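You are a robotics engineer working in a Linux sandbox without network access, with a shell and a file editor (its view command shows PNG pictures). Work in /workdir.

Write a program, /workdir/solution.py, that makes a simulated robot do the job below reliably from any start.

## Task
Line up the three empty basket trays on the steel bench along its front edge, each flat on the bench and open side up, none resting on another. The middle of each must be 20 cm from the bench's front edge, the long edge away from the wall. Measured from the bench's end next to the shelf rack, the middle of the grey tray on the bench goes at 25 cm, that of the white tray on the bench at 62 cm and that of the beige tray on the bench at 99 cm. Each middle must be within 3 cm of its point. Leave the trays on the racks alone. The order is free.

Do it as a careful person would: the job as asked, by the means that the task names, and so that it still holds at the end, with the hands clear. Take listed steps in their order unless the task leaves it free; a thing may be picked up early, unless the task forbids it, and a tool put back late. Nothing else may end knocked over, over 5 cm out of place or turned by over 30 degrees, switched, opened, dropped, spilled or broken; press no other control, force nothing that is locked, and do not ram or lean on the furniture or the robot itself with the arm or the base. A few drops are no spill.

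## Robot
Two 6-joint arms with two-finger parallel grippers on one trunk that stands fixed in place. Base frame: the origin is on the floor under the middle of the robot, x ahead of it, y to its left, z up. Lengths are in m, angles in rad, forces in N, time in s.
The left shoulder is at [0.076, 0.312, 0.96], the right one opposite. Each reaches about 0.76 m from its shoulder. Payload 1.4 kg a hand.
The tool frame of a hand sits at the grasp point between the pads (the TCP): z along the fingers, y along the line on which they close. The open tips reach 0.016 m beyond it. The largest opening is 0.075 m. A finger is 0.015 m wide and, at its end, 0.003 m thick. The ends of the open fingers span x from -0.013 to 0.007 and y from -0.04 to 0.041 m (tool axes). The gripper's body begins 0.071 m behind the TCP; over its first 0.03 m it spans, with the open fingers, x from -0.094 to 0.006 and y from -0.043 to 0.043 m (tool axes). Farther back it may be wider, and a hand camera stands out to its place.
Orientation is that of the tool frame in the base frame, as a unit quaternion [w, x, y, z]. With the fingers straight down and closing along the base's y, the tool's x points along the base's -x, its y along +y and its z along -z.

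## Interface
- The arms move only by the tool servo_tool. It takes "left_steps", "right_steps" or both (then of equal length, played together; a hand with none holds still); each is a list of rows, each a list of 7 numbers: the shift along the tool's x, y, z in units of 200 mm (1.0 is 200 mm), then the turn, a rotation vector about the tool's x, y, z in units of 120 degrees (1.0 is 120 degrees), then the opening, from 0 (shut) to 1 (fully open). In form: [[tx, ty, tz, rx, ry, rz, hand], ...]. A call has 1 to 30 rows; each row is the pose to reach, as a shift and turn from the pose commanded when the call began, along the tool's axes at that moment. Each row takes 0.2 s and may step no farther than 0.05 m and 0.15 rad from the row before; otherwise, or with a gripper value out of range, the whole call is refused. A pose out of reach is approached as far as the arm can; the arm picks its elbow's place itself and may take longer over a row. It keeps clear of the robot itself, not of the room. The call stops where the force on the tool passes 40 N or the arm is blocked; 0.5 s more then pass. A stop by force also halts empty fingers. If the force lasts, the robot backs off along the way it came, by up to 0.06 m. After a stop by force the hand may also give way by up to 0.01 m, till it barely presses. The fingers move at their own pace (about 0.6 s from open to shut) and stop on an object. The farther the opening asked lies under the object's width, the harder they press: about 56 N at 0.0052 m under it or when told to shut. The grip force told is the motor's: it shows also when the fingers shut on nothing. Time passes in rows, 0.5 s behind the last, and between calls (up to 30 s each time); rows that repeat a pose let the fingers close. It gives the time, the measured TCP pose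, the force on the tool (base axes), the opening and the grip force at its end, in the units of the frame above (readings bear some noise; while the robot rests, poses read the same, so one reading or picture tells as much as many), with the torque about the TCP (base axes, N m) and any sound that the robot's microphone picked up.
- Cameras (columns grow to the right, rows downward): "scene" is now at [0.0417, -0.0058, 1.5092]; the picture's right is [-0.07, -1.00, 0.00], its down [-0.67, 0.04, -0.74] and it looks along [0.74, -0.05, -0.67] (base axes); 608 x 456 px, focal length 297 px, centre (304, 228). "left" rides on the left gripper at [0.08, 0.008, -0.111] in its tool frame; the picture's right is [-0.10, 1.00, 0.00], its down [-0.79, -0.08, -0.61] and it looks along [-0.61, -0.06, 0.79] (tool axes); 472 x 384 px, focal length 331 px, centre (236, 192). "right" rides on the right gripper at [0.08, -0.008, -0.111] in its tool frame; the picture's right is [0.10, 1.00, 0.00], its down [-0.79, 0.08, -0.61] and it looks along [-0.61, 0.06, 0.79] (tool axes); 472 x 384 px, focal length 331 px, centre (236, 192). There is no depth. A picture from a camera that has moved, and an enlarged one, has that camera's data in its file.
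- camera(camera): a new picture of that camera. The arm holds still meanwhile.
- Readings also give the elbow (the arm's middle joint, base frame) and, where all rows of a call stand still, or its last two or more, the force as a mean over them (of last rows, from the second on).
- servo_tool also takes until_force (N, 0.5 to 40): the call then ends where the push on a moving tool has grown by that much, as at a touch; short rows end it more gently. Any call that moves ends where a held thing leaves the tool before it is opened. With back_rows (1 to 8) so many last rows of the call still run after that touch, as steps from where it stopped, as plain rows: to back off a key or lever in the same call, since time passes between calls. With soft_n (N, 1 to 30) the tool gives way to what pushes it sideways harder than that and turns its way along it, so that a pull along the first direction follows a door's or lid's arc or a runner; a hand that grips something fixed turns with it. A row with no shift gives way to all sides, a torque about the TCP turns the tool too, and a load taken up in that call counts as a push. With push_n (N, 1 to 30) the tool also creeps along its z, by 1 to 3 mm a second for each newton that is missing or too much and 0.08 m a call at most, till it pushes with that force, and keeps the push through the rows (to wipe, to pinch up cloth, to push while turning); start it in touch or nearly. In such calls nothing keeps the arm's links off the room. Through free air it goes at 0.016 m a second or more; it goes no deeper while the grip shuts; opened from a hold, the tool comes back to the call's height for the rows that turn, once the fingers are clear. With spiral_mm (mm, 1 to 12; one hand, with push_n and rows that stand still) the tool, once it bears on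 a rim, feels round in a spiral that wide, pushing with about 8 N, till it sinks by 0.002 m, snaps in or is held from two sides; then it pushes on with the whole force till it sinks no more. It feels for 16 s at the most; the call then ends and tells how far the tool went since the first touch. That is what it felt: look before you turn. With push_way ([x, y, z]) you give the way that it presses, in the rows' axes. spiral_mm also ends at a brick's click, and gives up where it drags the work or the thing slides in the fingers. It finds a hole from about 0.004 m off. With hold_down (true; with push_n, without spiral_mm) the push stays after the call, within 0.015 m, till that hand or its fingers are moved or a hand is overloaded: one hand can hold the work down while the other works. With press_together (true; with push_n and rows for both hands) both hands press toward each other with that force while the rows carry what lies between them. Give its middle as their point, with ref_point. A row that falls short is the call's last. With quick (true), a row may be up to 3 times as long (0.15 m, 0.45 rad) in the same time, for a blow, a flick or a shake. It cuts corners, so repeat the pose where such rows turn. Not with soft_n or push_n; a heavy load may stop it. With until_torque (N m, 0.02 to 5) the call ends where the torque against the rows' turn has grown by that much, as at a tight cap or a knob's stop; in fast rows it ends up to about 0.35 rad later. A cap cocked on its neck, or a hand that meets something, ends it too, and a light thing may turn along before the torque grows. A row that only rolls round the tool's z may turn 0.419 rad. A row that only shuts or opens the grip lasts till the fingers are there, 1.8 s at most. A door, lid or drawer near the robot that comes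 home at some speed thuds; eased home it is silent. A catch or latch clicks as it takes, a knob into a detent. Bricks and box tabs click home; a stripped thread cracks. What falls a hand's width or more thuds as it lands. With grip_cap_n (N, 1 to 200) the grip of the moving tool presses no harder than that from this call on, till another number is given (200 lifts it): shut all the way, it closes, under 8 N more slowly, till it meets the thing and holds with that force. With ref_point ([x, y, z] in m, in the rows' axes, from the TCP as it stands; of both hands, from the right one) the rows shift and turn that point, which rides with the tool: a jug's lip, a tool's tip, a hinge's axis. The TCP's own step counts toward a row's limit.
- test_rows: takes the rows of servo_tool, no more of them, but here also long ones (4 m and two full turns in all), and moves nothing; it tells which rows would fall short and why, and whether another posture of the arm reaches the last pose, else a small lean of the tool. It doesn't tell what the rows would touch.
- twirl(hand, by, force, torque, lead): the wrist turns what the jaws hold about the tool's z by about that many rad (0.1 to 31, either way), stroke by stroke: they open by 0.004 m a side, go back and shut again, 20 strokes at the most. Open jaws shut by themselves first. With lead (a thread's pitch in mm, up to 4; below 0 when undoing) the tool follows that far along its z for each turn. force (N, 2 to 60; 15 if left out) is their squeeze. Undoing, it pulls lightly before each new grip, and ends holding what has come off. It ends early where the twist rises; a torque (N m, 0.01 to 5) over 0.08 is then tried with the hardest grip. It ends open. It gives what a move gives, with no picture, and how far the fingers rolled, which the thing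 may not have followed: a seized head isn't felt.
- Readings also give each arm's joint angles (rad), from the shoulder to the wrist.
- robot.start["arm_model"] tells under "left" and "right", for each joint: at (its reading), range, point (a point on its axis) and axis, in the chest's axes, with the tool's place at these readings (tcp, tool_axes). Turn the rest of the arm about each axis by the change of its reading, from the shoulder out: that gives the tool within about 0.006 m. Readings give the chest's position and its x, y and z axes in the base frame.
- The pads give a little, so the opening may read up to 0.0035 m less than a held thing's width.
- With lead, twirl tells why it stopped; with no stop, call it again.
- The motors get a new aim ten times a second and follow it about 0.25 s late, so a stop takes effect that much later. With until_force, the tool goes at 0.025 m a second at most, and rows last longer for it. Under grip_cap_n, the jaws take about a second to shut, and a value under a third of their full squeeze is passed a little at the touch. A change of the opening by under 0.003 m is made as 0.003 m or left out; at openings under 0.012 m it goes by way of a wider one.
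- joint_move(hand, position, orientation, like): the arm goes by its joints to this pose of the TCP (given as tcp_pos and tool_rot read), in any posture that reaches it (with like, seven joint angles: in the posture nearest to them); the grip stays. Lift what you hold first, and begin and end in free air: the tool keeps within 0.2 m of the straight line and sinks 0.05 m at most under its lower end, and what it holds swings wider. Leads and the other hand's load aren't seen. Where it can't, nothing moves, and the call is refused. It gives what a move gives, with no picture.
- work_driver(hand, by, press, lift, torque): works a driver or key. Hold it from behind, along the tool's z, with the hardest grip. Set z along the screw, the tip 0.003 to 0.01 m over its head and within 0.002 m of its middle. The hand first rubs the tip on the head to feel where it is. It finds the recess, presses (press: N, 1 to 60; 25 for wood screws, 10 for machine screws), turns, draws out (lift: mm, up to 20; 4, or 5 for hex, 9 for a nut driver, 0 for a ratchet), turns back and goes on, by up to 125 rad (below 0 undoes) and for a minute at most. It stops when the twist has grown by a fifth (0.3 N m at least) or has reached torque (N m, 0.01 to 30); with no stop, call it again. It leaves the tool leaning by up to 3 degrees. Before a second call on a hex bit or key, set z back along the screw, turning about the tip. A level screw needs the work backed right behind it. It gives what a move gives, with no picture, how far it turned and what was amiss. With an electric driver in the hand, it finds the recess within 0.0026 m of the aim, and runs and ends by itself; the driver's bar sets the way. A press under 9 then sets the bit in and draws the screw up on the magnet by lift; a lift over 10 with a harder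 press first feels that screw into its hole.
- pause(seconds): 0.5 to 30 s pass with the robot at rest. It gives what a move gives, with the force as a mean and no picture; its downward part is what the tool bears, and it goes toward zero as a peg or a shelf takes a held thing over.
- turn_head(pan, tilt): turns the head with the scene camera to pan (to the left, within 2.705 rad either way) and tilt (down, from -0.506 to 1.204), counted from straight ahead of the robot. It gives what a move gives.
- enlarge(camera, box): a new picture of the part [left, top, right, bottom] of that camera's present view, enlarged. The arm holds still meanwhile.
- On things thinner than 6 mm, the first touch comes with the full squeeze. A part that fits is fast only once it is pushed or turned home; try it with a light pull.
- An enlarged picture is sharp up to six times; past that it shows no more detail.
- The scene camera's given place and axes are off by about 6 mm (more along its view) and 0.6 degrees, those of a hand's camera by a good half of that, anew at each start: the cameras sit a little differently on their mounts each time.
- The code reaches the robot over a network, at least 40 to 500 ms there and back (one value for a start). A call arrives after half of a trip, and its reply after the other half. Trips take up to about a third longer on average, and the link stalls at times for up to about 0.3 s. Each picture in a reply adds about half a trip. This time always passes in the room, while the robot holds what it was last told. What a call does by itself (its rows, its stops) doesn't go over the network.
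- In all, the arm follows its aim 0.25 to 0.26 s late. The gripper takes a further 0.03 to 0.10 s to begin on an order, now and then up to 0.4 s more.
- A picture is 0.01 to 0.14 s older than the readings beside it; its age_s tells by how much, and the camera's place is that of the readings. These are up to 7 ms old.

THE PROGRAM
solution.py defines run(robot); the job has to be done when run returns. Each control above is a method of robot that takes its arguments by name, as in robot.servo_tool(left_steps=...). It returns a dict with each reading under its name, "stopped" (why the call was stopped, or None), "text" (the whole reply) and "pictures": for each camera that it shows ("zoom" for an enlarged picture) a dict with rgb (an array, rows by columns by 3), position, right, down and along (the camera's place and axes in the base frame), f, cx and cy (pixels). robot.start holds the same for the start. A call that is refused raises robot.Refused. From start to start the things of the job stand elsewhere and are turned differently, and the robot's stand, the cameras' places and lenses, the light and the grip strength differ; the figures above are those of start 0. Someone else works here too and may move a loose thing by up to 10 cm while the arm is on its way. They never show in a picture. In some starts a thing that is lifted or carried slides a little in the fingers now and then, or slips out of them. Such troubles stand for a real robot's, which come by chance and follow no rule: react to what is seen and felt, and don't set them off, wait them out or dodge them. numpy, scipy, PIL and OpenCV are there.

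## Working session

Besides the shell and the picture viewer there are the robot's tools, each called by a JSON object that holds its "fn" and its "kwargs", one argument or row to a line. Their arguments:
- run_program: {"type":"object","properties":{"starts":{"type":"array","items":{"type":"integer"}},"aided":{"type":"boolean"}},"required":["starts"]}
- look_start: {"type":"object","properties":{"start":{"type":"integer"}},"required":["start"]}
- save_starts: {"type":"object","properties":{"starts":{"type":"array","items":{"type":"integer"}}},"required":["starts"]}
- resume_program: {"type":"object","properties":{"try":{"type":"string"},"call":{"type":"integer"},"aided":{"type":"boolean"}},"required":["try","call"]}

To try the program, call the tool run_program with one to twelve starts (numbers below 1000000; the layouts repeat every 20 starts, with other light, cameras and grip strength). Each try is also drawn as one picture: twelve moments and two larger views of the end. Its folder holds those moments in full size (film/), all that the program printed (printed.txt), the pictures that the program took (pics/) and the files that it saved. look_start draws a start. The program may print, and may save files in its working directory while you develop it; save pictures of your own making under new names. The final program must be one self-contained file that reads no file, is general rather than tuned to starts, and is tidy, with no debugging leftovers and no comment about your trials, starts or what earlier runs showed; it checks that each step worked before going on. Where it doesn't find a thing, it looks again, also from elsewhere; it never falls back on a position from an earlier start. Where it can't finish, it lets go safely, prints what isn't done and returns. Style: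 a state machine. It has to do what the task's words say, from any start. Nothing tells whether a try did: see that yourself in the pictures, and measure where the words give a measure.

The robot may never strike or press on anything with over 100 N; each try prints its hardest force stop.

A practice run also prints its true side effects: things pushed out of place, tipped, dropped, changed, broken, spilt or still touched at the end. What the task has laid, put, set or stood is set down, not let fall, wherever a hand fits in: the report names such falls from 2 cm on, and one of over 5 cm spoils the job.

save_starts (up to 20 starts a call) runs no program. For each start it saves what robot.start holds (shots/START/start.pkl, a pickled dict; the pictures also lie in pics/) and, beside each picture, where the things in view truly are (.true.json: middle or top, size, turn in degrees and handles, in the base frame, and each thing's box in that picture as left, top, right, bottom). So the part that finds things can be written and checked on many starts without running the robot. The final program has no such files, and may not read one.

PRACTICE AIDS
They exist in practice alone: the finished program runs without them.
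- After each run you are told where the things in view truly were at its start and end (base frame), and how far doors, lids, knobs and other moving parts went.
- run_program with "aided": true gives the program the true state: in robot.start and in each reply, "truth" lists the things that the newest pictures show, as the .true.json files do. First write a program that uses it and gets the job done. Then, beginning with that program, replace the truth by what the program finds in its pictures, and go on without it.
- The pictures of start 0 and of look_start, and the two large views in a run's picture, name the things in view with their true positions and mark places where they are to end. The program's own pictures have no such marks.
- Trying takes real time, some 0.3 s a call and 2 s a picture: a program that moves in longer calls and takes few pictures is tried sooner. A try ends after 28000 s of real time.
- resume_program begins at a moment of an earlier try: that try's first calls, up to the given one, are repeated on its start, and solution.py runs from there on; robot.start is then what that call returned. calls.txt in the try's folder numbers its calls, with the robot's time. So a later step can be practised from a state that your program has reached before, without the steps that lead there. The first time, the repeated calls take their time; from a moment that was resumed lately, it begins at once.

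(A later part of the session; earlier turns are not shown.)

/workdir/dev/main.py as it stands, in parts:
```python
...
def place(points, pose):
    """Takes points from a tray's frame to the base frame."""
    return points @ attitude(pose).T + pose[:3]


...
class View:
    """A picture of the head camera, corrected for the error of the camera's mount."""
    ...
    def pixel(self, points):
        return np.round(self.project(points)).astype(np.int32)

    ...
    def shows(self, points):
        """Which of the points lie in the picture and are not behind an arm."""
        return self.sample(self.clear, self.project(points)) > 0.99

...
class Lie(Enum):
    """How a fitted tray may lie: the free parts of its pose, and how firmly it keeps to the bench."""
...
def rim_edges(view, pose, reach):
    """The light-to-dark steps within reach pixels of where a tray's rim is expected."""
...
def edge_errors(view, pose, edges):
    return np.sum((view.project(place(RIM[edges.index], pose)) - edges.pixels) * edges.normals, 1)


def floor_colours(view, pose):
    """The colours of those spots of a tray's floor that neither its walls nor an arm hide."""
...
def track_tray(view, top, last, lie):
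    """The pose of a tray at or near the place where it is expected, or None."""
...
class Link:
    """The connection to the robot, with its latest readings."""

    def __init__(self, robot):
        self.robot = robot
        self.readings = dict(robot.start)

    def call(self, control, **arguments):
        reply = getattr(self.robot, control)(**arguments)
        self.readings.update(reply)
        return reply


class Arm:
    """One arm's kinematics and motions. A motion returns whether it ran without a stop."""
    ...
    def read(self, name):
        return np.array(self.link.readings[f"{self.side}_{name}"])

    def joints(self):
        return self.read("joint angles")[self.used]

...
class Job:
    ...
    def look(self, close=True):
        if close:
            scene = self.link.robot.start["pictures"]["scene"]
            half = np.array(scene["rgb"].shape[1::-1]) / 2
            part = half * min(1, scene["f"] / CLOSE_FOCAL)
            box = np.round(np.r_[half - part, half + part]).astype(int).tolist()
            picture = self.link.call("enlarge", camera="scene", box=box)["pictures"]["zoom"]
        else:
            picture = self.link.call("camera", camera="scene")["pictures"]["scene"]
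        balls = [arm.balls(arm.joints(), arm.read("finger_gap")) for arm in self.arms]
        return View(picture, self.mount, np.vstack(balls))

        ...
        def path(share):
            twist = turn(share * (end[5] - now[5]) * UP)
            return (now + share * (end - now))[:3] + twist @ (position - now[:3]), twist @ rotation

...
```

{"fn": "run_program", "kwargs": {
  "starts": [9,15,17,19,6,0,10,3,13,14,16,2],
  "aided": true
}}

```text
start 9: the program ran to its end; ended at 128 s after 71 calls; force stops 0; side effects: none; picture: runs/007_start9/film.png
truly, at the start (base frame, m): basket tray middle [0.629, 0.372, 0.978], turned 5.0 degrees; stocking bench top top [0.823, -0.177, 0.94], turned -90.0 degrees; basket tray middle [0.662, -0.367, 0.978], turned -5.0 degrees; basket tray middle [0.674, 0.037, 0.978], turned 0.0 degrees; top drawer unit drawer middle [0.625, 0.22, 0.753], slid to 0.0 (shut 0.0, open 0.465)
truly, at the end (base frame, m): basket tray middle [0.571, 0.417, 0.978], turned 0.0 degrees; stocking bench top top [0.823, -0.177, 0.94], turned -90.0 degrees; basket tray middle [0.569, -0.32, 0.978], turned 0.0 degrees; basket tray middle [0.569, 0.047, 0.978], turned 0.0 degrees
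truly, parts that move: top drawer unit drawer slides from 0 (shut) to 465 (open) mm: 0 at the start, 0 to 0 on the way, 0 at the end; second drawer unit drawer slides from 0 (shut) to 465 (open) mm: 0 at the start, 0 to 0 on the way, 0 at the end
Done: the grey tray is 0.1 cm from its place.
Done: the white tray is 0.0 cm from its place.
Done: the beige tray is 0.2 cm from its place.

start 15: the program ran to its end; ended at 123 s after 71 calls; force stops 0; side effects: none; picture: runs/007_start15/film.png
truly, at the start (base frame, m): basket tray middle [0.602, 0.451, 0.978], turned 5.0 degrees; stocking bench top top [0.773, -0.227, 0.94], turned -90.0 degrees; basket tray middle [0.599, -0.391, 0.978], turned -5.0 degrees; basket tray middle [0.593, 0.003, 0.978], turned 0.0 degrees
truly, at the end (base frame, m): basket tray middle [0.52, 0.365, 0.978], turned -1.0 degrees; stocking bench top top [0.773, -0.227, 0.94], turned -90.0 degrees; basket tray middle [0.519, -0.368, 0.978], turned 0.0 degrees; basket tray middle [0.518, -0.003, 0.978], turned -1.0 degrees
truly, parts that move: top drawer unit drawer slides from 0 (shut) to 465 (open) mm: 0 at the start, 0 to 0 on the way, 0 at the end
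Done: the grey tray is 0.3 cm from its place.
Done: the white tray is 0.4 cm from its place.
Done: the beige tray is 0.3 cm from its place.

start 17: the program ran to its end; ended at 247 s after 127 calls; force stops 0; side effects: none; picture: runs/007_start17/film.png
truly, at the start (base frame, m): basket tray middle [0.602, 0.394, 0.978], turned 5.0 degrees; stocking bench top top [0.773, -0.227, 0.94], turned -90.0 degrees; basket tray middle [0.563, -0.458, 0.978], turned -5.0 degrees; basket tray middle [0.601, -0.003, 0.978], turned 0.0 degrees
truly, at the end (base frame, m): basket tray middle [0.521, 0.364, 0.978], turned 0.0 degrees; stocking bench top top [0.773, -0.227, 0.94], turned -90.0 degrees; basket tray middle [0.515, -0.367, 0.978], turned 0.0 degrees; basket tray middle [0.515, -0.003, 0.978], turned 1.0 degrees
truly, parts that move: top drawer unit drawer slides from 0 (shut) to 465 (open) mm: 0 at the start, 0 to 0 on the way, 0 at the end; second drawer unit drawer slides from 0 (shut) to 465 (open) mm: 0 at the start, 0 to 0 on the way, 0 at the end
At the white tray, the wall is not held as it should be.
At the white tray, the rim is not in sight.
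Done: the grey tray is 0.3 cm from its place.
Done: the white tray is 0.5 cm from its place.
Done: the beige tray is 0.6 cm from its place.

start 19: the program ran to its end; ended at 132 s after 69 calls; force stops 0; side effects: none; picture: runs/007_start19/film.png
truly, at the start (base frame, m): basket tray middle [0.652, 0.343, 0.978], turned 5.0 degrees; stocking bench top top [0.823, -0.277, 0.94], turned -90.0 degrees; basket tray middle [0.66, -0.423, 0.978], turned -5.0 degrees; basket tray middle [0.649, -0.031, 0.978], turned 0.0 degrees
truly, at the end (base frame, m): basket tray middle [0.568, 0.315, 0.978], turned -1.0 degrees; stocking bench top top [0.823, -0.277, 0.94], turned -90.0 degrees; basket tray middle [0.569, -0.419, 0.978], turned 1.0 degrees; basket tray middle [0.57, -0.053, 0.978], turned 0.0 degrees
truly, parts that move: top drawer unit drawer slides from 0 (shut) to 465 (open) mm: 0 at the start, 0 to 0 on the way, 0 at the end
Done: the grey tray is 0.4 cm from its place.
Done: the white tray is 0.2 cm from its place.
Done: the beige tray is 0.6 cm from its place.

start 6: the program ran to its end; ended at 228 s after 149 calls; force stops 0; side effects: none; picture: runs/007_start6/film.png
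truly, at the start (base frame, m): basket tray middle [0.625, 0.413, 0.978], turned 5.0 degrees; stocking bench top top [0.823, -0.277, 0.94], turned -90.0 degrees; basket tray middle [0.666, -0.374, 0.978], turned -5.0 degrees; basket tray middle [0.644, -0.037, 0.978], turned 0.0 degrees
truly, at the end (base frame, m): basket tray middle [0.569, 0.321, 0.978], turned 1.0 degrees; stocking bench top top [0.823, -0.277, 0.94], turned -90.0 degrees; basket tray middle [0.571, -0.421, 0.978], turned 1.0 degrees; basket tray middle [0.567, -0.05, 0.978], turned 0.0 degrees
truly, parts that move: top drawer unit drawer slides from 0 (shut) to 465 (open) mm: 0 at the start, 0 to 0 on the way, 0 at the end
Done: the grey tray is 0.3 cm from its place.
Done: the white tray is 0.3 cm from its place.
Done: the beige tray is 0.3 cm from its place.

start 0: the program ran to its end; ended at 142 s after 69 calls; force stops 0; side effects: none; picture: runs/007_start0/film.png
truly, at the start (base frame, m): basket tray middle [0.576, 0.53, 0.978], turned 5.0 degrees; stocking bench top top [0.773, -0.127, 0.94], turned -90.0 degrees; basket tray middle [0.573, -0.341, 0.978], turned -5.0 degrees; basket tray middle [0.626, 0.084, 0.978], turned 0.0 degrees
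truly, at the end (base frame, m): basket tray middle [0.519, 0.464, 0.978], turned 0.0 degrees; stocking bench top top [0.773, -0.127, 0.94], turned -90.0 degrees; basket tray middle [0.521, -0.268, 0.978], turned 0.0 degrees; basket tray middle [0.521, 0.101, 0.978], turned 0.0 degrees
truly, parts that move: top drawer unit drawer slides from 0 (shut) to 465 (open) mm: 0 at the start, 0 to 0 on the way, 0 at the end; second drawer unit drawer slides from 0 (shut) to 465 (open) mm: 0 at the start, 0 to 0 on the way, 0 at the end
Done: the grey tray is 0.3 cm from its place.
Done: the white tray is 0.2 cm from its place.
Done: the beige tray is 0.1 cm from its place.

start 10: the program ran to its end; ended at 162 s after 86 calls; force stops 0; side effects: none; picture: runs/007_start10/film.png
truly, at the start (base frame, m): basket tray middle [0.582, 0.175, 0.978], turned 5.0 degrees; stocking bench top top [0.773, -0.377, 0.94], turned -90.0 degrees; basket tray middle [0.548, -0.604, 0.978], turned -5.0 degrees; basket tray middle [0.592, -0.162, 0.978], turned 0.0 degrees
truly, at the end (base frame, m): basket tray middle [0.518, 0.217, 0.978], turned 0.0 degrees; stocking bench top top [0.773, -0.377, 0.94], turned -90.0 degrees; basket tray middle [0.521, -0.52, 0.978], turned -1.0 degrees; basket tray middle [0.521, -0.146, 0.978], turned 0.0 degrees
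truly, parts that move: top drawer unit drawer slides from 0 (shut) to 465 (open) mm: 0 at the start, 0 to 0 on the way, 0 at the end
Done: the grey tray is 0.3 cm from its place.
Done: the white tray is 0.3 cm from its place.
Done: the beige tray is 0.3 cm from its place.

start 3: the program ran to its end; ended at 127 s after 69 calls; force stops 0; side effects: none; picture: runs/007_start3/film.png
truly, at the start (base frame, m): basket tray middle [0.595, 0.328, 0.978], turned 5.0 degrees; stocking bench top top [0.773, -0.327, 0.94], turned -90.0 degrees; basket tray middle [0.58, -0.42, 0.978], turned -5.0 degrees; basket tray middle [0.614, -0.096, 0.978], turned 0.0 degrees
truly, at the end (base frame, m): basket tray middle [0.519, 0.268, 0.978], turned 0.0 degrees; stocking bench top top [0.773, -0.327, 0.94], turned -90.0 degrees; basket tray middle [0.521, -0.469, 0.978], turned 0.0 degrees; basket tray middle [0.523, -0.101, 0.978], turned -1.0 degrees
truly, parts that move: top drawer unit drawer slides from 0 (shut) to 465 (open) mm: 0 at the start, 0 to 0 on the way, 0 at the end
Done: the grey tray is 0.1 cm from its place.
Done: the white tray is 0.3 cm from its place.
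Done: the beige tray is 0.1 cm from its place.

start 13: the program ran to its end; ended at 115 s after 69 calls; force stops 0; side effects: none; picture: runs/007_start13/film.png
truly, at the start (base frame, m): basket tray middle [0.588, 0.32, 0.978], turned 5.0 degrees; stocking bench top top [0.773, -0.327, 0.94], turned -90.0 degrees; basket tray middle [0.565, -0.535, 0.978], turned -5.0 degrees; basket tray middle [0.62, -0.09, 0.978], turned 0.0 degrees
truly, at the end (base frame, m): basket tray middle [0.52, 0.269, 0.978], turned 0.0 degrees; stocking bench top top [0.773, -0.327, 0.94], turned -90.0 degrees; basket tray middle [0.522, -0.471, 0.978], turned -1.0 degrees; basket tray middle [0.52, -0.098, 0.978], turned 0.0 degrees
truly, parts that move: top drawer unit drawer slides from 0 (shut) to 465 (open) mm: 0 at the start, 0 to 0 on the way, 0 at the end
Done: the grey tray is 0.2 cm from its place.
Done: the white tray is 0.2 cm from its place.
Done: the beige tray is 0.3 cm from its place.

start 14: the program ran to its end; ended at 109 s after 69 calls; force stops 0; side effects: none; picture: runs/007_start14/film.png
truly, at the start (base frame, m): basket tray middle [0.611, 0.304, 0.978], turned 5.0 degrees; stocking bench top top [0.773, -0.377, 0.94], turned -90.0 degrees; basket tray middle [0.587, -0.486, 0.978], turned -5.0 degrees; basket tray middle [0.599, -0.133, 0.978], turned 0.0 degrees
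truly, at the end (base frame, m): basket tray middle [0.518, 0.222, 0.978], turned 1.0 degrees; stocking bench top top [0.773, -0.377, 0.94], turned -90.0 degrees; basket tray middle [0.518, -0.518, 0.978], turned 0.0 degrees; basket tray middle [0.518, -0.152, 0.978], turned -1.0 degrees
truly, parts that move: top drawer unit drawer slides from 0 (shut) to 465 (open) mm: 0 at the start, 0 to 0 on the way, 0 at the end
Done: the grey tray is 0.4 cm from its place.
Done: the white tray is 0.4 cm from its place.
Done: the beige tray is 0.3 cm from its place.

start 16: the program ran to its end; ended at 136 s after 65 calls; force stops 0; side effects: none; picture: runs/007_start16/film.png
truly, at the start (base frame, m): basket tray middle [0.598, 0.33, 0.978], turned 5.0 degrees; stocking bench top top [0.773, -0.327, 0.94], turned -90.0 degrees; basket tray middle [0.617, -0.461, 0.978], turned -5.0 degrees; basket tray middle [0.623, -0.081, 0.978], turned 0.0 degrees
truly, at the end (base frame, m): basket tray middle [0.524, 0.269, 0.978], turned 0.0 degrees; stocking bench top top [0.773, -0.327, 0.94], turned -90.0 degrees; basket tray middle [0.52, -0.468, 0.978], turned 1.0 degrees; basket tray middle [0.524, -0.099, 0.978], turned 1.0 degrees
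truly, parts that move: top drawer unit drawer slides from 0 (shut) to 465 (open) mm: 0 at the start, 0 to 0 on the way, 0 at the end
Done: the grey tray is 0.3 cm from its place.
Done: the white tray is 0.5 cm from its place.
Done: the beige tray is 0.1 cm from its place.

start 2: the program ran to its end; ended at 112 s after 69 calls; force stops 0; side effects: none; picture: runs/007_start2/film.png
truly, at the start (base frame, m): basket tray middle [0.6, 0.486, 0.978], turned 5.0 degrees; stocking bench top top [0.773, -0.127, 0.94], turned -90.0 degrees; basket tray middle [0.598, -0.297, 0.978], turned -5.0 degrees; basket tray middle [0.622, 0.113, 0.978], turned 0.0 degrees
truly, at the end (base frame, m): basket tray middle [0.518, 0.466, 0.978], turned 0.0 degrees; stocking bench top top [0.773, -0.127, 0.94], turned -90.0 degrees; basket tray middle [0.517, -0.268, 0.978], turned 0.0 degrees; basket tray middle [0.518, 0.098, 0.978], turned 0.0 degrees
truly, parts that move: top drawer unit drawer slides from 0 (shut) to 465 (open) mm: 0 at the start, 0 to 0 on the way, 0 at the end; second drawer unit drawer slides from 0 (shut) to 465 (open) mm: 0 at the start, 0 to 0 on the way, 0 at the end
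Done: the grey tray is 0.3 cm from its place.
Done: the white tray is 0.1 cm from its place.
Done: the beige tray is 0.4 cm from its place.
```

```bash
cd /workdir && for s in 17 6 10; do echo == $s; grep -v "stow->\|release->\|withdraw->\|approach->" runs/007_start$s/trace.txt | sed 's/cpu *[0-9.]* //; s/F \[[^]]*\]//' | cut -c1-200; done
```

```text
== 17
  17.0 survey->MEASURE_BENCH top 0.9389 {'grey': [0.601, 0.399, 0.098], 'white': [0.602, 0.001, 0.005], 'beige': [0.566, -0.456, -0.083]}
  19.0 measure_bench->CHOOSE {'grey': [0.519, 0.372, 0.005], 'white': [0.521, 0.002, 0.005], 'beige': [0.523, -0.368, 0.005]}
  19.0 choose->APPROACH white left site -14 flip 1 lean 16 cant 0 [0.602 0.001 0.005] -> [0.521 0.002 0.005]
  31.8 aim->REACH_IN tcp [0.424 0.145 1.066] lean 19.8  gap 0.0749 seen [0.602 0.001 0.004] TRUE [0.601, -0.003, 0.978] yaw 0.0 tilt 0 [0.94, 1.016]
  36.6 reach_in->PINCH tcp [0.442 0.124 0.983] lean 12.6  gap 0.0749 TRUE [0.601, -0.003, 0.978] yaw 0.0 tilt 0 [0.94, 1.016]
  38.1 pinch->SLIDE tcp [0.445 0.119 0.984] lean 13.4  gap 0.0058 TRUE [0.577, -0.042, 1.0] yaw -12.0 tilt 7 [0.936, 1.064]
  38.1 slide->RELEASE tcp [0.445 0.119 0.984] lean 13.4  gap 0.0058 seen None TRUE [0.577, -0.042, 1.0] yaw -12.0 tilt 7 [0.936, 1.064]
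  59.8 inspect->CHOOSE top 0.9389 {'grey': [0.601, 0.399, 0.095], 'white': [0.583, -0.037, -0.199], 'beige': [0.565, -0.454, -0.092]}
  59.8 choose->APPROACH white right site 14 flip 1 lean 16 cant 0 [ 0.583 -0.037 -0.199] -> [0.521 0.002 0.005]
  67.7 aim->REACH_IN tcp [ 0.384 -0.143  1.064] lean 22.2  gap 0.0749 seen [ 0.582 -0.037 -0.196] TRUE [0.581, -0.04, 0.978] yaw -12.0 tilt 0 [0.94, 1.016]
  72.5 reach_in->PINCH tcp [ 0.4   -0.126  0.984] lean 14.2  gap 0.0749 TRUE [0.581, -0.04, 0.978] yaw -12.0 tilt 0 [0.94, 1.016]
  74.2 pinch->SLIDE tcp [ 0.409 -0.121  0.988] lean 16.4  gap 0.0077 TRUE [0.61, -0.11, 0.978] yaw -34.0 tilt 0 [0.94, 1.017]
  80.7 slide->SLIDE tcp [ 0.371 -0.128  0.988] lean 11.1  gap 0.0074 seen [ 0.611 -0.107 -0.585] TRUE [0.535, -0.018, 0.98] yaw -3.0 tilt 1 [0.94, 1.021]
  82.6 slide->SLIDE tcp [ 0.365 -0.118  0.988] lean 10.6  gap 0.0074 seen [ 0.537 -0.014 -0.042] TRUE [0.525, -0.003, 0.98] yaw 0.0 tilt 1 [0.94, 1.02]
  84.5 slide->SLIDE tcp [ 0.361 -0.115  0.989] lean 10.6  gap 0.0074 seen [ 0.526  0.001 -0.001] TRUE [0.52, 0.002, 0.98] yaw 0.0 tilt 1 [0.94, 1.02]
  84.5 slide->RELEASE tcp [ 0.361 -0.115  0.989] lean 10.6  gap 0.0074 seen [0.521 0.006 0.011] TRUE [0.52, 0.002, 0.98] yaw 0.0 tilt 1 [0.94, 1.02]
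 101.1 inspect->CHOOSE top 0.9389 {'grey': [0.601, 0.399, 0.094], 'white': [0.509, 0.0, -0.008], 'beige': [0.564, -0.457, -0.097]}
 101.1 choose->APPROACH white left site -4 flip 1 lean 16 cant 12 [ 0.509  0.    -0.008] -> [0.521 0.002 0.005]
 112.0 aim->STOW tcp [0.315 0.06  1.072] lean 24.6  gap 0.0746 seen None TRUE [0.507, -0.004, 0.978] yaw -1.0 tilt 0 [0.94, 1.016]
 127.1 inspect->CHOOSE top 0.9389 {'grey': [0.601, 0.399, 0.094], 'white': [0.509, 0.0, -0.009], 'beige': [0.564, -0.457, -0.099]}
 127.1 choose->APPROACH white left site -9 flip 1 lean 16 cant 0 [ 0.509  0.    -0.009] -> [0.521 0.002 0.005]
 138.0 aim->REACH_IN tcp [0.318 0.091 1.065] lean 24.8  gap 0.0746 seen [ 0.508  0.    -0.009] TRUE [0.507, -0.004, 0.978] yaw -1.0 tilt 0 [0.94, 1.016]
 142.7 reach_in->PINCH tcp [0.34  0.086 0.984] lean 16.8  gap 0.0746 TRUE [0.507, -0.004, 0.978] yaw -1.0 tilt 0 [0.94, 1.016]
 144.3 pinch->SLIDE tcp [0.337 0.085 0.984] lean 15.8  gap 0.0024 TRUE [0.506, -0.005, 0.987] yaw -1.0 tilt 3 [0.939, 1.035]
 146.2 slide->SLIDE tcp [0.338 0.083 0.984] lean 15.4  gap 0.0024 seen [ 0.514 -0.    -0.03 ] TRUE [0.508, -0.004, 0.985] yaw 0.0 tilt 2 [0.939, 1.031]
 148.0 slide->SLIDE tcp [0.341 0.08  0.984] lean 14.8  gap 0.0024 seen [ 0.515  0.001 -0.012] TRUE [0.511, -0.004, 0.983] yaw 1.0 tilt 2 [0.939, 1.027]
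 149.9 slide->SLIDE tcp [0.342 0.081 0.984] lean 14.8  gap 0.0024 seen [0.518 0.    0.004] TRUE [0.513, -0.003, 0.983] yaw 1.0 tilt 2 [0.939, 1.027]
 149.9 slide->RELEASE tcp [0.342 0.081 0.984] lean 14.8  gap 0.0024 seen [0.52  0.002 0.007] TRUE [0.513, -0.003, 0.983] yaw 1.0 tilt 2 [0.939, 1.027]
 170.0 inspect->CHOOSE top 0.9389 {'grey': [0.601, 0.399, 0.094], 'white': [0.516, 0.001, 0.017], 'beige': [0.565, -0.457, -0.1]}
 170.0 choose->APPROACH grey left site 0 flip 1 lean 16 cant 0 [0.601 0.399 0.094] -> [0.519 0.372 0.005]
 181.1 aim->REACH_IN tcp [0.403 0.383 1.081] lean 24.9  gap 0.0749 seen [0.601 0.399 0.094] TRUE [0.602, 0.394, 0.978] yaw 5.0 tilt 0 [0.94, 1.016]
 185.9 reach_in->PINCH tcp [0.429 0.384 0.999] lean 16.1  gap 0.0749 TRUE [0.602, 0.394, 0.978] yaw 5.0 tilt 0 [0.94, 1.016]
 187.3 pinch->SLIDE tcp [0.428 0.384 0.997] lean 15.6  gap 0.0019 TRUE [0.602, 0.394, 0.978] yaw 5.0 tilt 0 [0.94, 1.016]
 190.8 slide->SLIDE tcp [0.352 0.371 0.996] lean 16.4  gap 0.0019 seen [0.601 0.399 0.093] TRUE [0.527, 0.367, 0.978] yaw 0.0 tilt 0 [0.94, 1.016]
 192.9 slide->SLIDE tcp [0.346 0.372 0.996] lean 16.5  gap 0.0019 seen [0.525 0.372 0.011] TRUE [0.521, 0.364, 0.978] yaw 0.0 tilt 0 [0.94, 1.016]
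 192.9 slide->RELEASE tcp [0.346 0.372 0.996] lean 16.5  gap 0.0019 seen [ 0.519  0.369 -0.001] TRUE [0.521, 0.364, 0.978] yaw 0.0 tilt 0 [0.94, 1.016]
 212.7 inspect->CHOOSE top 0.9389 {'grey': [0.519, 0.369, 0.0], 'white': [0.516, 0.001, 0.017], 'beige': [0.564, -0.457, -0.097]}
 212.7 choose->APPROACH beige right site 0 flip 1 lean 16 cant 0 [ 0.564 -0.457 -0.097] -> [ 0.523 -0.368  0.005]
 217.7 aim->REACH_IN tcp [ 0.364 -0.438  1.077] lean 24.1  gap 0.0749 seen [ 0.565 -0.457 -0.109] TRUE [0.562, -0.461, 0.978] yaw -5.0 tilt 0 [0.94, 1.016]
 222.4 reach_in->PINCH tcp [ 0.396 -0.435  0.997] lean 16.5  gap 0.0749 TRUE [0.562, -0.461, 0.978] yaw -5.0 tilt 0 [0.94, 1.016]
 223.8 pinch->SLIDE tcp [ 0.406 -0.438  1.004] lean 18.9  gap 0.0022 TRUE [0.575, -0.465, 0.981] yaw -6.0 tilt 1 [0.94, 1.022]
 227.6 slide->SLIDE tcp [ 0.354 -0.368  1.005] lean 19.2  gap 0.0022 seen [ 0.579 -0.462 -0.111] TRUE [0.525, -0.386, 0.981] yaw -2.0 tilt 1 [0.939, 1.023]
 229.5 slide->SLIDE tcp [ 0.348 -0.358  1.006] lean 19.1  gap 0.0022 seen [ 0.529 -0.384 -0.026] TRUE [0.521, -0.374, 0.982] yaw 0.0 tilt 1 [0.939, 1.024]
 231.4 slide->SLIDE tcp [ 0.346 -0.354  1.006] lean 19.3  gap 0.0022 seen [ 0.524 -0.372 -0.005] TRUE [0.519, -0.367, 0.982] yaw 0.0 tilt 1 [0.939, 1.024]
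 231.4 slide->RELEASE tcp [ 0.346 -0.354  1.006] lean 19.3  gap 0.0022 seen [ 0.522 -0.366  0.008] TRUE [0.519, -0.367, 0.982] yaw 0.0 tilt 1 [0.939, 1.024]
 246.3 inspect->CHOOSE top 0.9389 {'grey': [0.519, 0.369, -0.0], 'white': [0.516, 0.001, 0.017], 'beige': [0.518, -0.364, 0.01]}
 246.3 choose->REPORT
 246.3 report->END
== 6
  15.2 survey->MEASURE_BENCH top 0.9395 {'grey': [0.628, 0.417, 0.089], 'white': [0.648, -0.035, 0.002], 'beige': [0.67, -0.373, -0.087]}
  16.8 measure_bench->CHOOSE {'grey': [0.573, 0.321, 0.001], 'white': [0.574, -0.049, 0.001], 'beige': [0.574, -0.419, 0.001]}
  16.8 choose->APPROACH beige right site 0 flip 1 lean 16 cant 0 [ 0.67  -0.373 -0.087] -> [ 0.574 -0.419  0.001]
  23.5 aim->REACH_IN tcp [ 0.471 -0.36   1.08 ] lean 24.8  gap 0.075 seen [ 0.67  -0.373 -0.089] TRUE [0.666, -0.374, 0.978] yaw -5.0 tilt 0 [0.94, 1.016]
  27.9 reach_in->PINCH tcp [ 0.497 -0.357  0.998] lean 16.1  gap 0.075 TRUE [0.666, -0.374, 0.978] yaw -5.0 tilt 0 [0.94, 1.016]
  29.1 pinch->SLIDE tcp [ 0.494 -0.356  0.996] lean 15.0  gap 0.0014 TRUE [0.669, -0.376, 0.985] yaw -6.0 tilt 3 [0.939, 1.031]
  33.6 slide->SLIDE tcp [ 0.389 -0.414  0.996] lean 16.2  gap 0.0016 seen [ 0.688 -0.379 -0.103] TRUE [0.563, -0.415, 0.985] yaw 1.0 tilt 3 [0.939, 1.032]
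  35.0 slide->SLIDE tcp [ 0.378 -0.422  0.996] lean 16.1  gap 0.0016 seen [ 0.585 -0.418 -0.031] TRUE [0.552, -0.417, 0.985] yaw 3.0 tilt 3 [0.939, 1.032]
  35.0 slide->RELEASE tcp [ 0.378 -0.422  0.996] lean 16.1  gap 0.0016 seen [ 0.572 -0.418  0.   ] TRUE [0.552, -0.417, 0.985] yaw 3.0 tilt 3 [0.939, 1.032]
  48.4 inspect->CHOOSE top 0.9395 {'grey': [0.628, 0.417, 0.09], 'white': [0.648, -0.035, 0.001], 'beige': [0.557, -0.417, 0.046]}
  48.4 choose->APPROACH beige right site 0 flip 1 lean 16 cant 0 [ 0.557 -0.417  0.046] -> [ 0.574 -0.419  0.001]
  52.8 aim->REACH_IN tcp [ 0.354 -0.429  1.084] lean 24.5  gap 0.075 seen [ 0.557 -0.417  0.047] TRUE [0.553, -0.417, 0.978] yaw 3.0 tilt 0 [0.94, 1.016]
  57.4 reach_in->PINCH tcp [ 0.386 -0.42   0.998] lean 16.7  gap 0.075 TRUE [0.553, -0.417, 0.978] yaw 3.0 tilt 0 [0.94, 1.016]
  58.8 pinch->SLIDE tcp [ 0.384 -0.42   0.996] lean 15.9  gap 0.0016 TRUE [0.557, -0.417, 0.986] yaw 2.0 tilt 3 [0.939, 1.032]
  58.8 slide->RELEASE tcp [ 0.384 -0.42   0.996] lean 15.9  gap 0.0016 seen [ 0.578 -0.418  0.   ] TRUE [0.557, -0.417, 0.986] yaw 2.0 tilt 3 [0.939, 1.032]
  71.5 inspect->CHOOSE top 0.9395 {'grey': [0.628, 0.417, 0.09], 'white': [0.648, -0.035, 0.002], 'beige': [0.563, -0.417, 0.043]}
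  71.5 choose->APPROACH white right site 4 flip 1 lean 16 cant -10 [ 0.648 -0.035  0.002] -> [ 0.574 -0.049  0.001]
  79.6 aim->REACH_IN tcp [ 0.447 -0.087  1.068] lean 24.0  gap 0.075 seen [ 0.648 -0.035  0.001] TRUE [0.644, -0.037, 0.978] yaw 0.0 tilt 0 [0.94, 1.016]
  83.9 reach_in->PINCH tcp [ 0.476 -0.074  0.992] lean 16.1  gap 0.075 TRUE [0.644, -0.037, 0.978] yaw 0.0 tilt 0 [0.94, 1.016]
  85.1 pinch->SLIDE tcp [ 0.476 -0.074  0.991] lean 15.7  gap 0.0021 TRUE [0.648, -0.04, 0.981] yaw -1.0 tilt 1 [0.939, 1.024]
  88.2 slide->SLIDE tcp [ 0.4   -0.087  0.991] lean 15.9  gap 0.0021 seen [ 0.654 -0.038 -0.01 ] TRUE [0.574, -0.056, 0.982] yaw -1.0 tilt 1 [0.939, 1.024]
  89.7 slide->SLIDE tcp [ 0.398 -0.086  0.991] lean 15.6  gap 0.0021 seen [ 0.58  -0.054 -0.018] TRUE [0.571, -0.054, 0.981] yaw -1.0 tilt 1 [0.939, 1.023]
  91.2 slide->SLIDE tcp [ 0.393 -0.084  0.991] lean 15.5  gap 0.0021 seen [ 0.577 -0.052 -0.014] TRUE [0.566, -0.05, 0.981] yaw 0.0 tilt 1 [0.939, 1.023]
  91.2 slide->RELEASE tcp [ 0.393 -0.084  0.991] lean 15.5  gap 0.0021 seen [ 0.572 -0.048 -0.002] TRUE [0.566, -0.05, 0.981] yaw 0.0 tilt 1 [0.939, 1.023]
 106.7 inspect->CHOOSE top 0.9395 {'grey': [0.628, 0.417, 0.089], 'white': [0.571, -0.048, -0.002], 'beige': [0.562, -0.417, 0.043]}
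 106.7 choose->APPROACH beige right site 0 flip 1 lean 16 cant 0 [ 0.562 -0.417  0.043] -> [ 0.574 -0.419  0.001]
 111.0 aim->REACH_IN tcp [ 0.362 -0.427  1.08 ] lean 24.5  gap 0.075 seen [ 0.563 -0.417  0.045] TRUE [0.558, -0.417, 0.978] yaw 2.0 tilt 0 [0.94, 1.016]
 115.5 reach_in->PINCH tcp [ 0.391 -0.422  0.999] lean 16.4  gap 0.075 TRUE [0.558, -0.417, 0.978] yaw 2.0 tilt 0 [0.94, 1.016]
 116.6 pinch->SLIDE tcp [ 0.389 -0.422  0.997] lean 15.4  gap 0.0016 TRUE [0.563, -0.418, 0.985] yaw 2.0 tilt 2 [0.939, 1.03]
 118.1 slide->SLIDE tcp [ 0.392 -0.421  0.997] lean 15.2  gap 0.0016 seen [ 0.569 -0.416  0.022] TRUE [0.564, -0.42, 0.984] yaw 1.0 tilt 2 [0.939, 1.029]
 119.6 slide->SLIDE tcp [ 0.391 -0.421  0.997] lean 15.3  gap 0.0016 seen [ 0.579 -0.42  -0.015] TRUE [0.564, -0.42, 0.984] yaw 1.0 tilt 2 [0.939, 1.028]
 121.1 slide->SLIDE tcp [ 0.389 -0.423  0.997] lean 15.6  gap 0.0016 seen [ 0.578 -0.42  -0.014] TRUE [0.563, -0.418, 0.984] yaw 1.0 tilt 2 [0.939, 1.03]
 122.6 slide->SLIDE tcp [ 0.386 -0.424  0.997] lean 15.9  gap 0.0016 seen [ 0.58  -0.419 -0.01 ] TRUE [0.56, -0.416, 0.986] yaw 2.0 tilt 3 [0.939, 1.032]
 122.6 slide->RELEASE tcp [ 0.386 -0.424  0.997] lean 15.9  gap 0.0016 seen [ 0.583 -0.417 -0.005] TRUE [0.56, -0.416, 0.986] yaw 2.0 tilt 3 [0.939, 1.032]
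 135.8 inspect->CHOOSE top 0.9395 {'grey': [0.628, 0.417, 0.09], 'white': [0.571, -0.048, -0.002], 'beige': [0.56, -0.41, 0.035]}
 135.8 choose->APPROACH beige right site 0 flip 1 lean 16 cant 0 [ 0.56  -0.41   0.035] -> [ 0.574 -0.419  0.001]
 140.1 aim->REACH_IN tcp [ 0.359 -0.421  1.08 ] lean 24.3  gap 0.075 seen [ 0.564 -0.415  0.047] TRUE [0.56, -0.415, 0.978] yaw 3.0 tilt 0 [0.94, 1.016]
 144.7 reach_in->PINCH tcp [ 0.391 -0.42   0.999] lean 16.7  gap 0.075 TRUE [0.56, -0.415, 0.978] yaw 3.0 tilt 0 [0.94, 1.016]
 145.9 pinch->SLIDE tcp [ 0.39  -0.418  0.996] lean 16.0  gap 0.0014 TRUE [0.563, -0.416, 0.987] yaw 2.0 tilt 3 [0.939, 1.034]
 147.4 slide->SLIDE tcp [ 0.385 -0.421  0.996] lean 16.8  gap 0.0014 seen [ 0.586 -0.418 -0.008] TRUE [0.56, -0.416, 0.988] yaw 3.0 tilt 4 [0.938, 1.038]
 148.9 slide->SLIDE tcp [ 0.375 -0.423  0.996] lean 16.9  gap 0.0014 seen [ 0.585 -0.418 -0.003] TRUE [0.549, -0.418, 0.989] yaw 3.0 tilt 4 [0.938, 1.039]
 148.9 slide->RELEASE tcp [ 0.375 -0.423  0.996] lean 16.9  gap 0.0014 seen [ 0.577 -0.422 -0.011] TRUE [0.549, -0.418, 0.989] yaw 3.0 tilt 4 [0.938, 1.039]
 161.9 inspect->CHOOSE top 0.9395 {'grey': [0.628, 0.417, 0.09], 'white': [0.571, -0.048, -0.003], 'beige': [0.554, -0.418, 0.046]}
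 161.9 choose->APPROACH beige right site 0 flip 1 lean 16 cant 0 [ 0.554 -0.418  0.046] -> [ 0.574 -0.419  0.001]
 166.2 aim->REACH_IN tcp [ 0.353 -0.429  1.079] lean 24.1  gap 0.075 seen [ 0.554 -0.418  0.048] TRUE [0.55, -0.418, 0.978] yaw 3.0 tilt 0 [0.94, 1.016]
 170.7 reach_in->PINCH tcp [ 0.384 -0.425  0.999] lean 16.9  gap 0.075 TRUE [0.55, -0.418, 0.978] yaw 3.0 tilt 0 [0.94, 1.016]
 171.8 pinch->SLIDE tcp [ 0.382 -0.425  0.996] lean 15.7  gap 0.0019 TRUE [0.554, -0.419, 0.981] yaw 2.0 tilt 1 [0.939, 1.024]
 173.3 slide->SLIDE tcp [ 0.389 -0.423  0.996] lean 14.7  gap 0.0018 seen [ 0.559 -0.416  0.028] TRUE [0.56, -0.421, 0.978] yaw 1.0 tilt 0 [0.94, 1.017]
 174.8 slide->SLIDE tcp [ 0.399 -0.423  0.996] lean 14.5  gap 0.0018 seen [ 0.563 -0.418  0.003] TRUE [0.571, -0.421, 0.978] yaw 1.0 tilt 0 [0.94, 1.016]
 174.8 slide->RELEASE tcp [ 0.399 -0.423  0.996] lean 14.5  gap 0.0018 seen [ 0.573 -0.417  0.004] TRUE [0.571, -0.421, 0.978] yaw 1.0 tilt 0 [0.94, 1.016]
 189.1 inspect->CHOOSE top 0.9395 {'grey': [0.628, 0.417, 0.09], 'white': [0.571, -0.048, -0.002], 'beige': [0.571, -0.416, 0.004]}
 189.1 choose->APPROACH grey left site 0 flip 1 lean 16 cant 0 [0.628 0.417 0.09 ] -> [0.573 0.321 0.001]
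 199.7 aim->REACH_IN tcp [0.43  0.403 1.08 ] lean 24.6  gap 0.075 seen [0.628 0.417 0.089] TRUE [0.625, 0.413, 0.978] yaw 5.0 tilt 0 [0.94, 1.016]
 204.1 reach_in->PINCH tcp [0.455 0.4   0.999] lean 16.5  gap 0.075 TRUE [0.625, 0.413, 0.978] yaw 5.0 tilt 0 [0.94, 1.016]
 205.3 pinch->SLIDE tcp [0.457 0.4   0.997] lean 16.4  gap 0.0021 TRUE [0.627, 0.417, 0.978] yaw 6.0 tilt 0 [0.94, 1.017]
 208.8 slide->SLIDE tcp [0.404 0.322 0.996] lean 16.9  gap 0.0019 seen [0.63  0.42  0.109] TRUE [0.575, 0.328, 0.978] yaw 2.0 tilt 0 [0.94, 1.016]
 210.3 slide->SLIDE tcp [0.399 0.318 0.996] lean 17.1  gap 0.0019 seen [0.578 0.331 0.038] TRUE [0.569, 0.321, 0.978] yaw 1.0 tilt 0 [0.94, 1.016]
 210.3 slide->RELEASE tcp [0.399 0.318 0.996] lean 17.1  gap 0.0019 seen [0.572 0.324 0.016] TRUE [0.569, 0.321, 0.978] yaw 1.0 tilt 0 [0.94, 1.016]
 227.8 inspect->CHOOSE top 0.9395 {'grey': [0.572, 0.325, 0.016], 'white': [0.571, -0.048, -0.003], 'beige': [0.572, -0.417, 0.004]}
 227.8 choose->REPORT
 227.8 report->END
== 10
  17.9 survey->MEASURE_BENCH top 0.9396 {'grey': [0.584, 0.175, 0.086], 'white': [0.594, -0.164, -0.001], 'beige': [0.549, -0.608, -0.089]}
  20.2 measure_bench->CHOOSE {'grey': [0.522, 0.219, -0.001], 'white': [0.522, -0.151, -0.001], 'beige': [0.521, -0.521, -0.001]}
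  20.2 choose->APPROACH grey left site 0 flip -1 lean 16 cant -10 [0.584 0.175 0.086] -> [ 0.522  0.219 -0.001]
  27.5 aim->REACH_IN tcp [0.387 0.172 1.08 ] lean 25.9  gap 0.0749 seen [0.584 0.175 0.086] TRUE [0.582, 0.175, 0.978] yaw 5.0 tilt 0 [0.94, 1.016]
  32.6 reach_in->PINCH tcp [0.411 0.16  0.997] lean 17.2  gap 0.0749 TRUE [0.582, 0.175, 0.978] yaw 5.0 tilt 0 [0.94, 1.016]
  34.2 pinch->SLIDE tcp [0.414 0.16  0.996] lean 17.5  gap 0.0022 TRUE [0.584, 0.174, 0.978] yaw 5.0 tilt 0 [0.94, 1.017]
  38.1 slide->SLIDE tcp [0.355 0.22  0.996] lean 16.9  gap 0.0019 seen [0.586 0.174 0.083] TRUE [0.526, 0.216, 0.979] yaw -1.0 tilt 0 [0.94, 1.018]
  40.2 slide->SLIDE tcp [0.348 0.22  0.996] lean 17.1  gap 0.0019 seen [ 0.528  0.216 -0.013] TRUE [0.519, 0.217, 0.979] yaw 0.0 tilt 0 [0.94, 1.018]
  40.2 slide->RELEASE tcp [0.348 0.22  0.996] lean 17.1  gap 0.0019 seen [ 0.521  0.218 -0.009] TRUE [0.519, 0.217, 0.979] yaw 0.0 tilt 0 [0.94, 1.018]
  56.3 inspect->CHOOSE top 0.9396 {'grey': [0.52, 0.217, -0.01], 'white': [0.594, -0.164, -0.001], 'beige': [0.549, -0.608, -0.09]}
  56.3 choose->APPROACH white right site 0 flip 1 lean 16 cant -10 [ 0.594 -0.164 -0.001] -> [ 0.522 -0.151 -0.001]
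  63.7 aim->REACH_IN tcp [ 0.399 -0.184  1.077] lean 24.8  gap 0.0749 seen [ 0.594 -0.164 -0.   ] TRUE [0.592, -0.162, 0.978] yaw 0.0 tilt 0 [0.94, 1.016]
  68.7 reach_in->PINCH tcp [ 0.419 -0.164  1.   ] lean 16.9  gap 0.0749 TRUE [0.592, -0.162, 0.978] yaw 0.0 tilt 0 [0.94, 1.016]
  70.3 pinch->SLIDE tcp [ 0.417 -0.163  0.997] lean 15.8  gap 0.0017 TRUE [0.591, -0.161, 0.983] yaw 0.0 tilt 2 [0.939, 1.028]
  74.2 slide->SLIDE tcp [ 0.341 -0.149  0.996] lean 15.9  gap 0.0017 seen [ 0.605 -0.164  0.003] TRUE [0.515, -0.144, 0.984] yaw 1.0 tilt 2 [0.939, 1.03]
  76.3 slide->SLIDE tcp [ 0.329 -0.15   0.996] lean 16.0  gap 0.0017 seen [ 0.531 -0.146  0.016] TRUE [0.503, -0.147, 0.984] yaw 0.0 tilt 2 [0.939, 1.03]
  76.3 slide->RELEASE tcp [ 0.329 -0.15   0.996] lean 16.0  gap 0.0017 seen [ 0.521 -0.15   0.005] TRUE [0.503, -0.147, 0.984] yaw 0.0 tilt 2 [0.939, 1.029]
  94.0 inspect->CHOOSE top 0.9396 {'grey': [0.52, 0.217, -0.009], 'white': [0.504, -0.149, 0.008], 'beige': [0.549, -0.608, -0.089]}
  94.0 choose->APPROACH beige right site 0 flip 1 lean 16 cant 12 [ 0.549 -0.608 -0.089] -> [ 0.521 -0.521 -0.001]
  99.0 aim->REACH_IN tcp [ 0.351 -0.572  1.078] lean 22.8  gap 0.0749 seen [ 0.549 -0.608 -0.088] TRUE [0.548, -0.604, 0.978] yaw -5.0 tilt 0 [0.94, 1.016]
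 104.0 reach_in->PINCH tcp [ 0.38  -0.594  1.   ] lean 16.1  gap 0.0749 TRUE [0.548, -0.604, 0.978] yaw -5.0 tilt 0 [0.94, 1.016]
 105.5 pinch->SLIDE tcp [ 0.379 -0.594  0.998] lean 15.6  gap 0.0019 TRUE [0.548, -0.6, 0.98] yaw -4.0 tilt 1 [0.94, 1.02]
 109.2 slide->SLIDE tcp [ 0.351 -0.524  0.997] lean 16.7  gap 0.0019 seen [ 0.551 -0.606 -0.069] TRUE [0.52, -0.52, 0.981] yaw -1.0 tilt 1 [0.94, 1.022]
 109.2 slide->RELEASE tcp [ 0.351 -0.524  0.997] lean 16.7  gap 0.0019 seen [ 0.523 -0.524 -0.012] TRUE [0.52, -0.52, 0.981] yaw -1.0 tilt 1 [0.94, 1.022]
 125.3 inspect->CHOOSE top 0.9396 {'grey': [0.52, 0.217, -0.01], 'white': [0.504, -0.149, 0.007], 'beige': [0.522, -0.524, -0.015]}
 125.3 choose->APPROACH white right site 0 flip 1 lean 16 cant -10 [ 0.504 -0.149  0.007] -> [ 0.522 -0.151 -0.001]
 132.7 aim->REACH_IN tcp [ 0.306 -0.164  1.076] lean 24.0  gap 0.0746 seen [ 0.504 -0.15   0.009] TRUE [0.502, -0.147, 0.978] yaw 0.0 tilt 0 [0.94, 1.016]
 137.7 reach_in->PINCH tcp [ 0.329 -0.152  1.   ] lean 16.5  gap 0.0746 TRUE [0.502, -0.147, 0.978] yaw 0.0 tilt 0 [0.94, 1.016]
 139.3 pinch->SLIDE tcp [ 0.33  -0.151  0.998] lean 16.5  gap 0.0012 TRUE [0.503, -0.143, 0.981] yaw 2.0 tilt 1 [0.94, 1.022]
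 141.4 slide->SLIDE tcp [ 0.339 -0.15   0.999] lean 16.0  gap 0.0012 seen [ 0.506 -0.145  0.031] TRUE [0.511, -0.143, 0.978] yaw 1.0 tilt 0 [0.94, 1.016]
 143.6 slide->SLIDE tcp [ 0.349 -0.15   0.999] lean 16.0  gap 0.0012 seen [ 0.512 -0.146  0.022] TRUE [0.521, -0.146, 0.978] yaw 0.0 tilt 0 [0.94, 1.016]
 143.6 slide->RELEASE tcp [ 0.349 -0.15   0.999] lean 16.0  gap 0.0012 seen [ 0.522 -0.148  0.005] TRUE [0.521, -0.146, 0.978] yaw 0.0 tilt 0 [0.94, 1.016]
 161.4 inspect->CHOOSE top 0.9396 {'grey': [0.52, 0.217, -0.01], 'white': [0.523, -0.148, 0.003], 'beige': [0.522, -0.524, -0.014]}
 161.4 choose->REPORT
 161.4 report->END
```

```bash
cd /workdir && for f in runs/00[67]_start*/trace.txt; do python - "$f" <<'E'
import sys,re
f=sys.argv[1]; out=[];cur=None
for l in open(f):
    m=re.search(r'APPROACH (\w+) (\w+) site (\S+) flip (\S+) lean (\S+) cant (\S+)',l)
    if m: cur=[m[1][0]+m[2][0]+' '+'/'.join(m.groups()[2:]),[]]; out.append(cur)
    m=re.search(r'(pinch|slide)->.* tilt (\d+)',l)
    if m: cur[1].append(m[2])
print(f[5:17],' | '.join(a+' t'+''.join(b) for a,b in out))
E
done; grep -h '!!' runs/00[67]_start*/trace.txt | cut -c1-200 | sort | uniq -c | sort -rn | head
```

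```text
006_start10/ gl 0/-1/16/-10 t0000 | wr 0/1/16/-10 t444 | br 0/1/16/12 t0111
006_start11/ wr 0/-1/16/24 t111 | br 0/1/16/0 t0000 | gl 0/1/16/0 t0000
006_start12/ wr 0/-1/16/12 t233 | gl 0/1/16/0 t00000 | br 0/1/16/0 t0111
006_start3/t br 0/1/16/0 t0000 | wr 0/-1/16/12 t000 | gl 0/1/16/0 t0000
006_start4/t gl 0/1/16/0 t000 | br 0/1/16/0 t0000 | wr 0/-1/16/12 t0111
006_start5/t wr 0/1/16/-10 t0111 | br 0/1/16/0 t0111 | gl 0/1/16/0 t0000
006_start7/t br 0/1/16/0 t0000 | gl 0/1/16/0 t0000 | wr 0/-1/16/12 t022
006_start8/t wr 0/-1/16/12 t000 | br 0/1/16/0 t0000 | gl 0/1/16/0 t0111
007_start0/t wl -4/-1/16/-10 t0000 | br 0/1/16/0 t0000 | gl 0/-1/16/0 t0000
007_start10/ gl 0/-1/16/-10 t0000 | wr 0/1/16/-10 t2222 | br 0/1/16/12 t111 | wr 0/1/16/-10 t1000
007_start13/ wr 4/1/16/-10 t0000 | br 0/1/16/0 t0000 | gl 0/-1/16/0 t0000
007_start14/ br 0/1/16/0 t0111 | wr 0/1/16/-10 t0011 | gl 0/-1/16/0 t1111
007_start15/ wr 14/1/16/0 t1000 | gl 0/1/16/0 t0000 | br 0/1/16/0 t0111
007_start16/ br 0/1/16/0 t0000 | wr 4/1/16/-10 t000 | gl 0/-1/16/0 t000
007_start17/ wl -14/1/16/0 t77 | wr 14/1/16/0 t01111 | wl -4/1/16/12 t | wl -9/1/16/0 t32222 | gl 0/1/16/0 t0000 | br 0/1/16/0 t11111
007_start19/ br 0/1/16/0 t0111 | wr 4/1/16/-10 t0000 | gl 0/-1/16/0 t1222
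007_start2/t br 0/1/16/0 t0000 | wl -4/-1/16/-10 t1222 | gl 0/-1/16/0 t0111
007_start3/t br 0/1/16/0 t0000 | wr 4/1/16/-10 t0000 | gl 0/-1/16/0 t0000
007_start6/t br 0/1/16/0 t3333 | br 0/1/16/0 t33 | wr 4/1/16/-10 t11111 | br 0/1/16/0 t222233 | br 0/1/16/0 t3444 | br 0/1/16/0 t1000 | gl 0/1/16/0 t0000
007_start9/t gl 0/1/16/0 t0000 | wl -4/-1/16/-10 t0000 | br 0/1/16/0 t0000
```

```bash
cd /workdir && cat > dev/watchtest.py <<'E'
import sys,pickle,glob; sys.path.insert(0,'.')
import numpy as np, cv2, solution as S
from PIL import Image
class R: pass
def view(w):
    r=R(); r.start=w['readings']; link=S.Link(r)
    balls=np.vstack([a.balls(a.joints(),a.read("finger_gap")) for a in [S.Arm(link,h) for h in ("left","right")]])
    return S.View(w['pic'],w['mount'],balls)
def stats(v,p):
    ins=v.shows(S.place(S.RIM,p)).sum()
    hits=np.sum(np.abs(S.edge_errors(v,p,S.rim_edges(v,p,4)))<1.0)
    fl=np.log(S.floor_colours(v,p)+10)
    ev=np.mean(np.abs(fl-np.median(fl,axis=0)).max(axis=1)<0.2) if len(fl) else -1
    return ins,hits/max(ins,1),len(fl),ev
if __name__=='__main__':
  tiles=[]; rows=[]
  for f in sorted(glob.glob(sys.argv[1])):
    for n,w in enumerate(pickle.load(open(f,'rb'))):
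        if w['lie']!='FLAT' and w['ok']: continue
        v=view(w); g=w['before'][w['name']]
        p=S.track_tray(v,w['top'],g,S.Lie.FLAT)
        st=stats(v,g if p is None else p); rows.append(st)
        if p is None or st[1]<0.85 or st[3]<0.85: print(f,n,w['name'],p is not None,np.round(st,2))
        if p is None:
            im=v.rgb.copy(); im[v.clear<0.5]=im[v.clear<0.5]*0.7+[70,0,0]; im=np.ascontiguousarray(im.clip(0,255).astype(np.uint8))
            for q in v.pixel(S.place(S.RIM,g)): cv2.circle(im,q.tolist(),1,(0,255,0),-1)
            tiles.append(cv2.resize(im,(608,456)))
  print(len(rows),np.percentile(rows,[0,5,50],axis=0).round(2))
  if tiles: Image.fromarray(np.hstack(tiles[:2])).save('dev/pair.png')
E
python dev/watchtest.py 'runs/007_*/watches.pkl'
```

```text
runs/007_start14/watches.pkl 0 beige True [101.     0.79 208.     0.98]
runs/007_start17/watches.pkl 1 white False [8.50e+01 1.60e-01 1.81e+02 9.80e-01]
runs/007_start17/watches.pkl 7 white False [81.    0.93 37.    0.68]
runs/007_start6/watches.pkl 17 beige True [106.     0.82 219.     0.98]
45 [[8.000e+01 1.600e-01 3.000e+01 6.800e-01]
 [8.140e+01 8.300e-01 1.112e+02 9.100e-01]
 [9.900e+01 9.600e-01 1.810e+02 9.600e-01]]
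```

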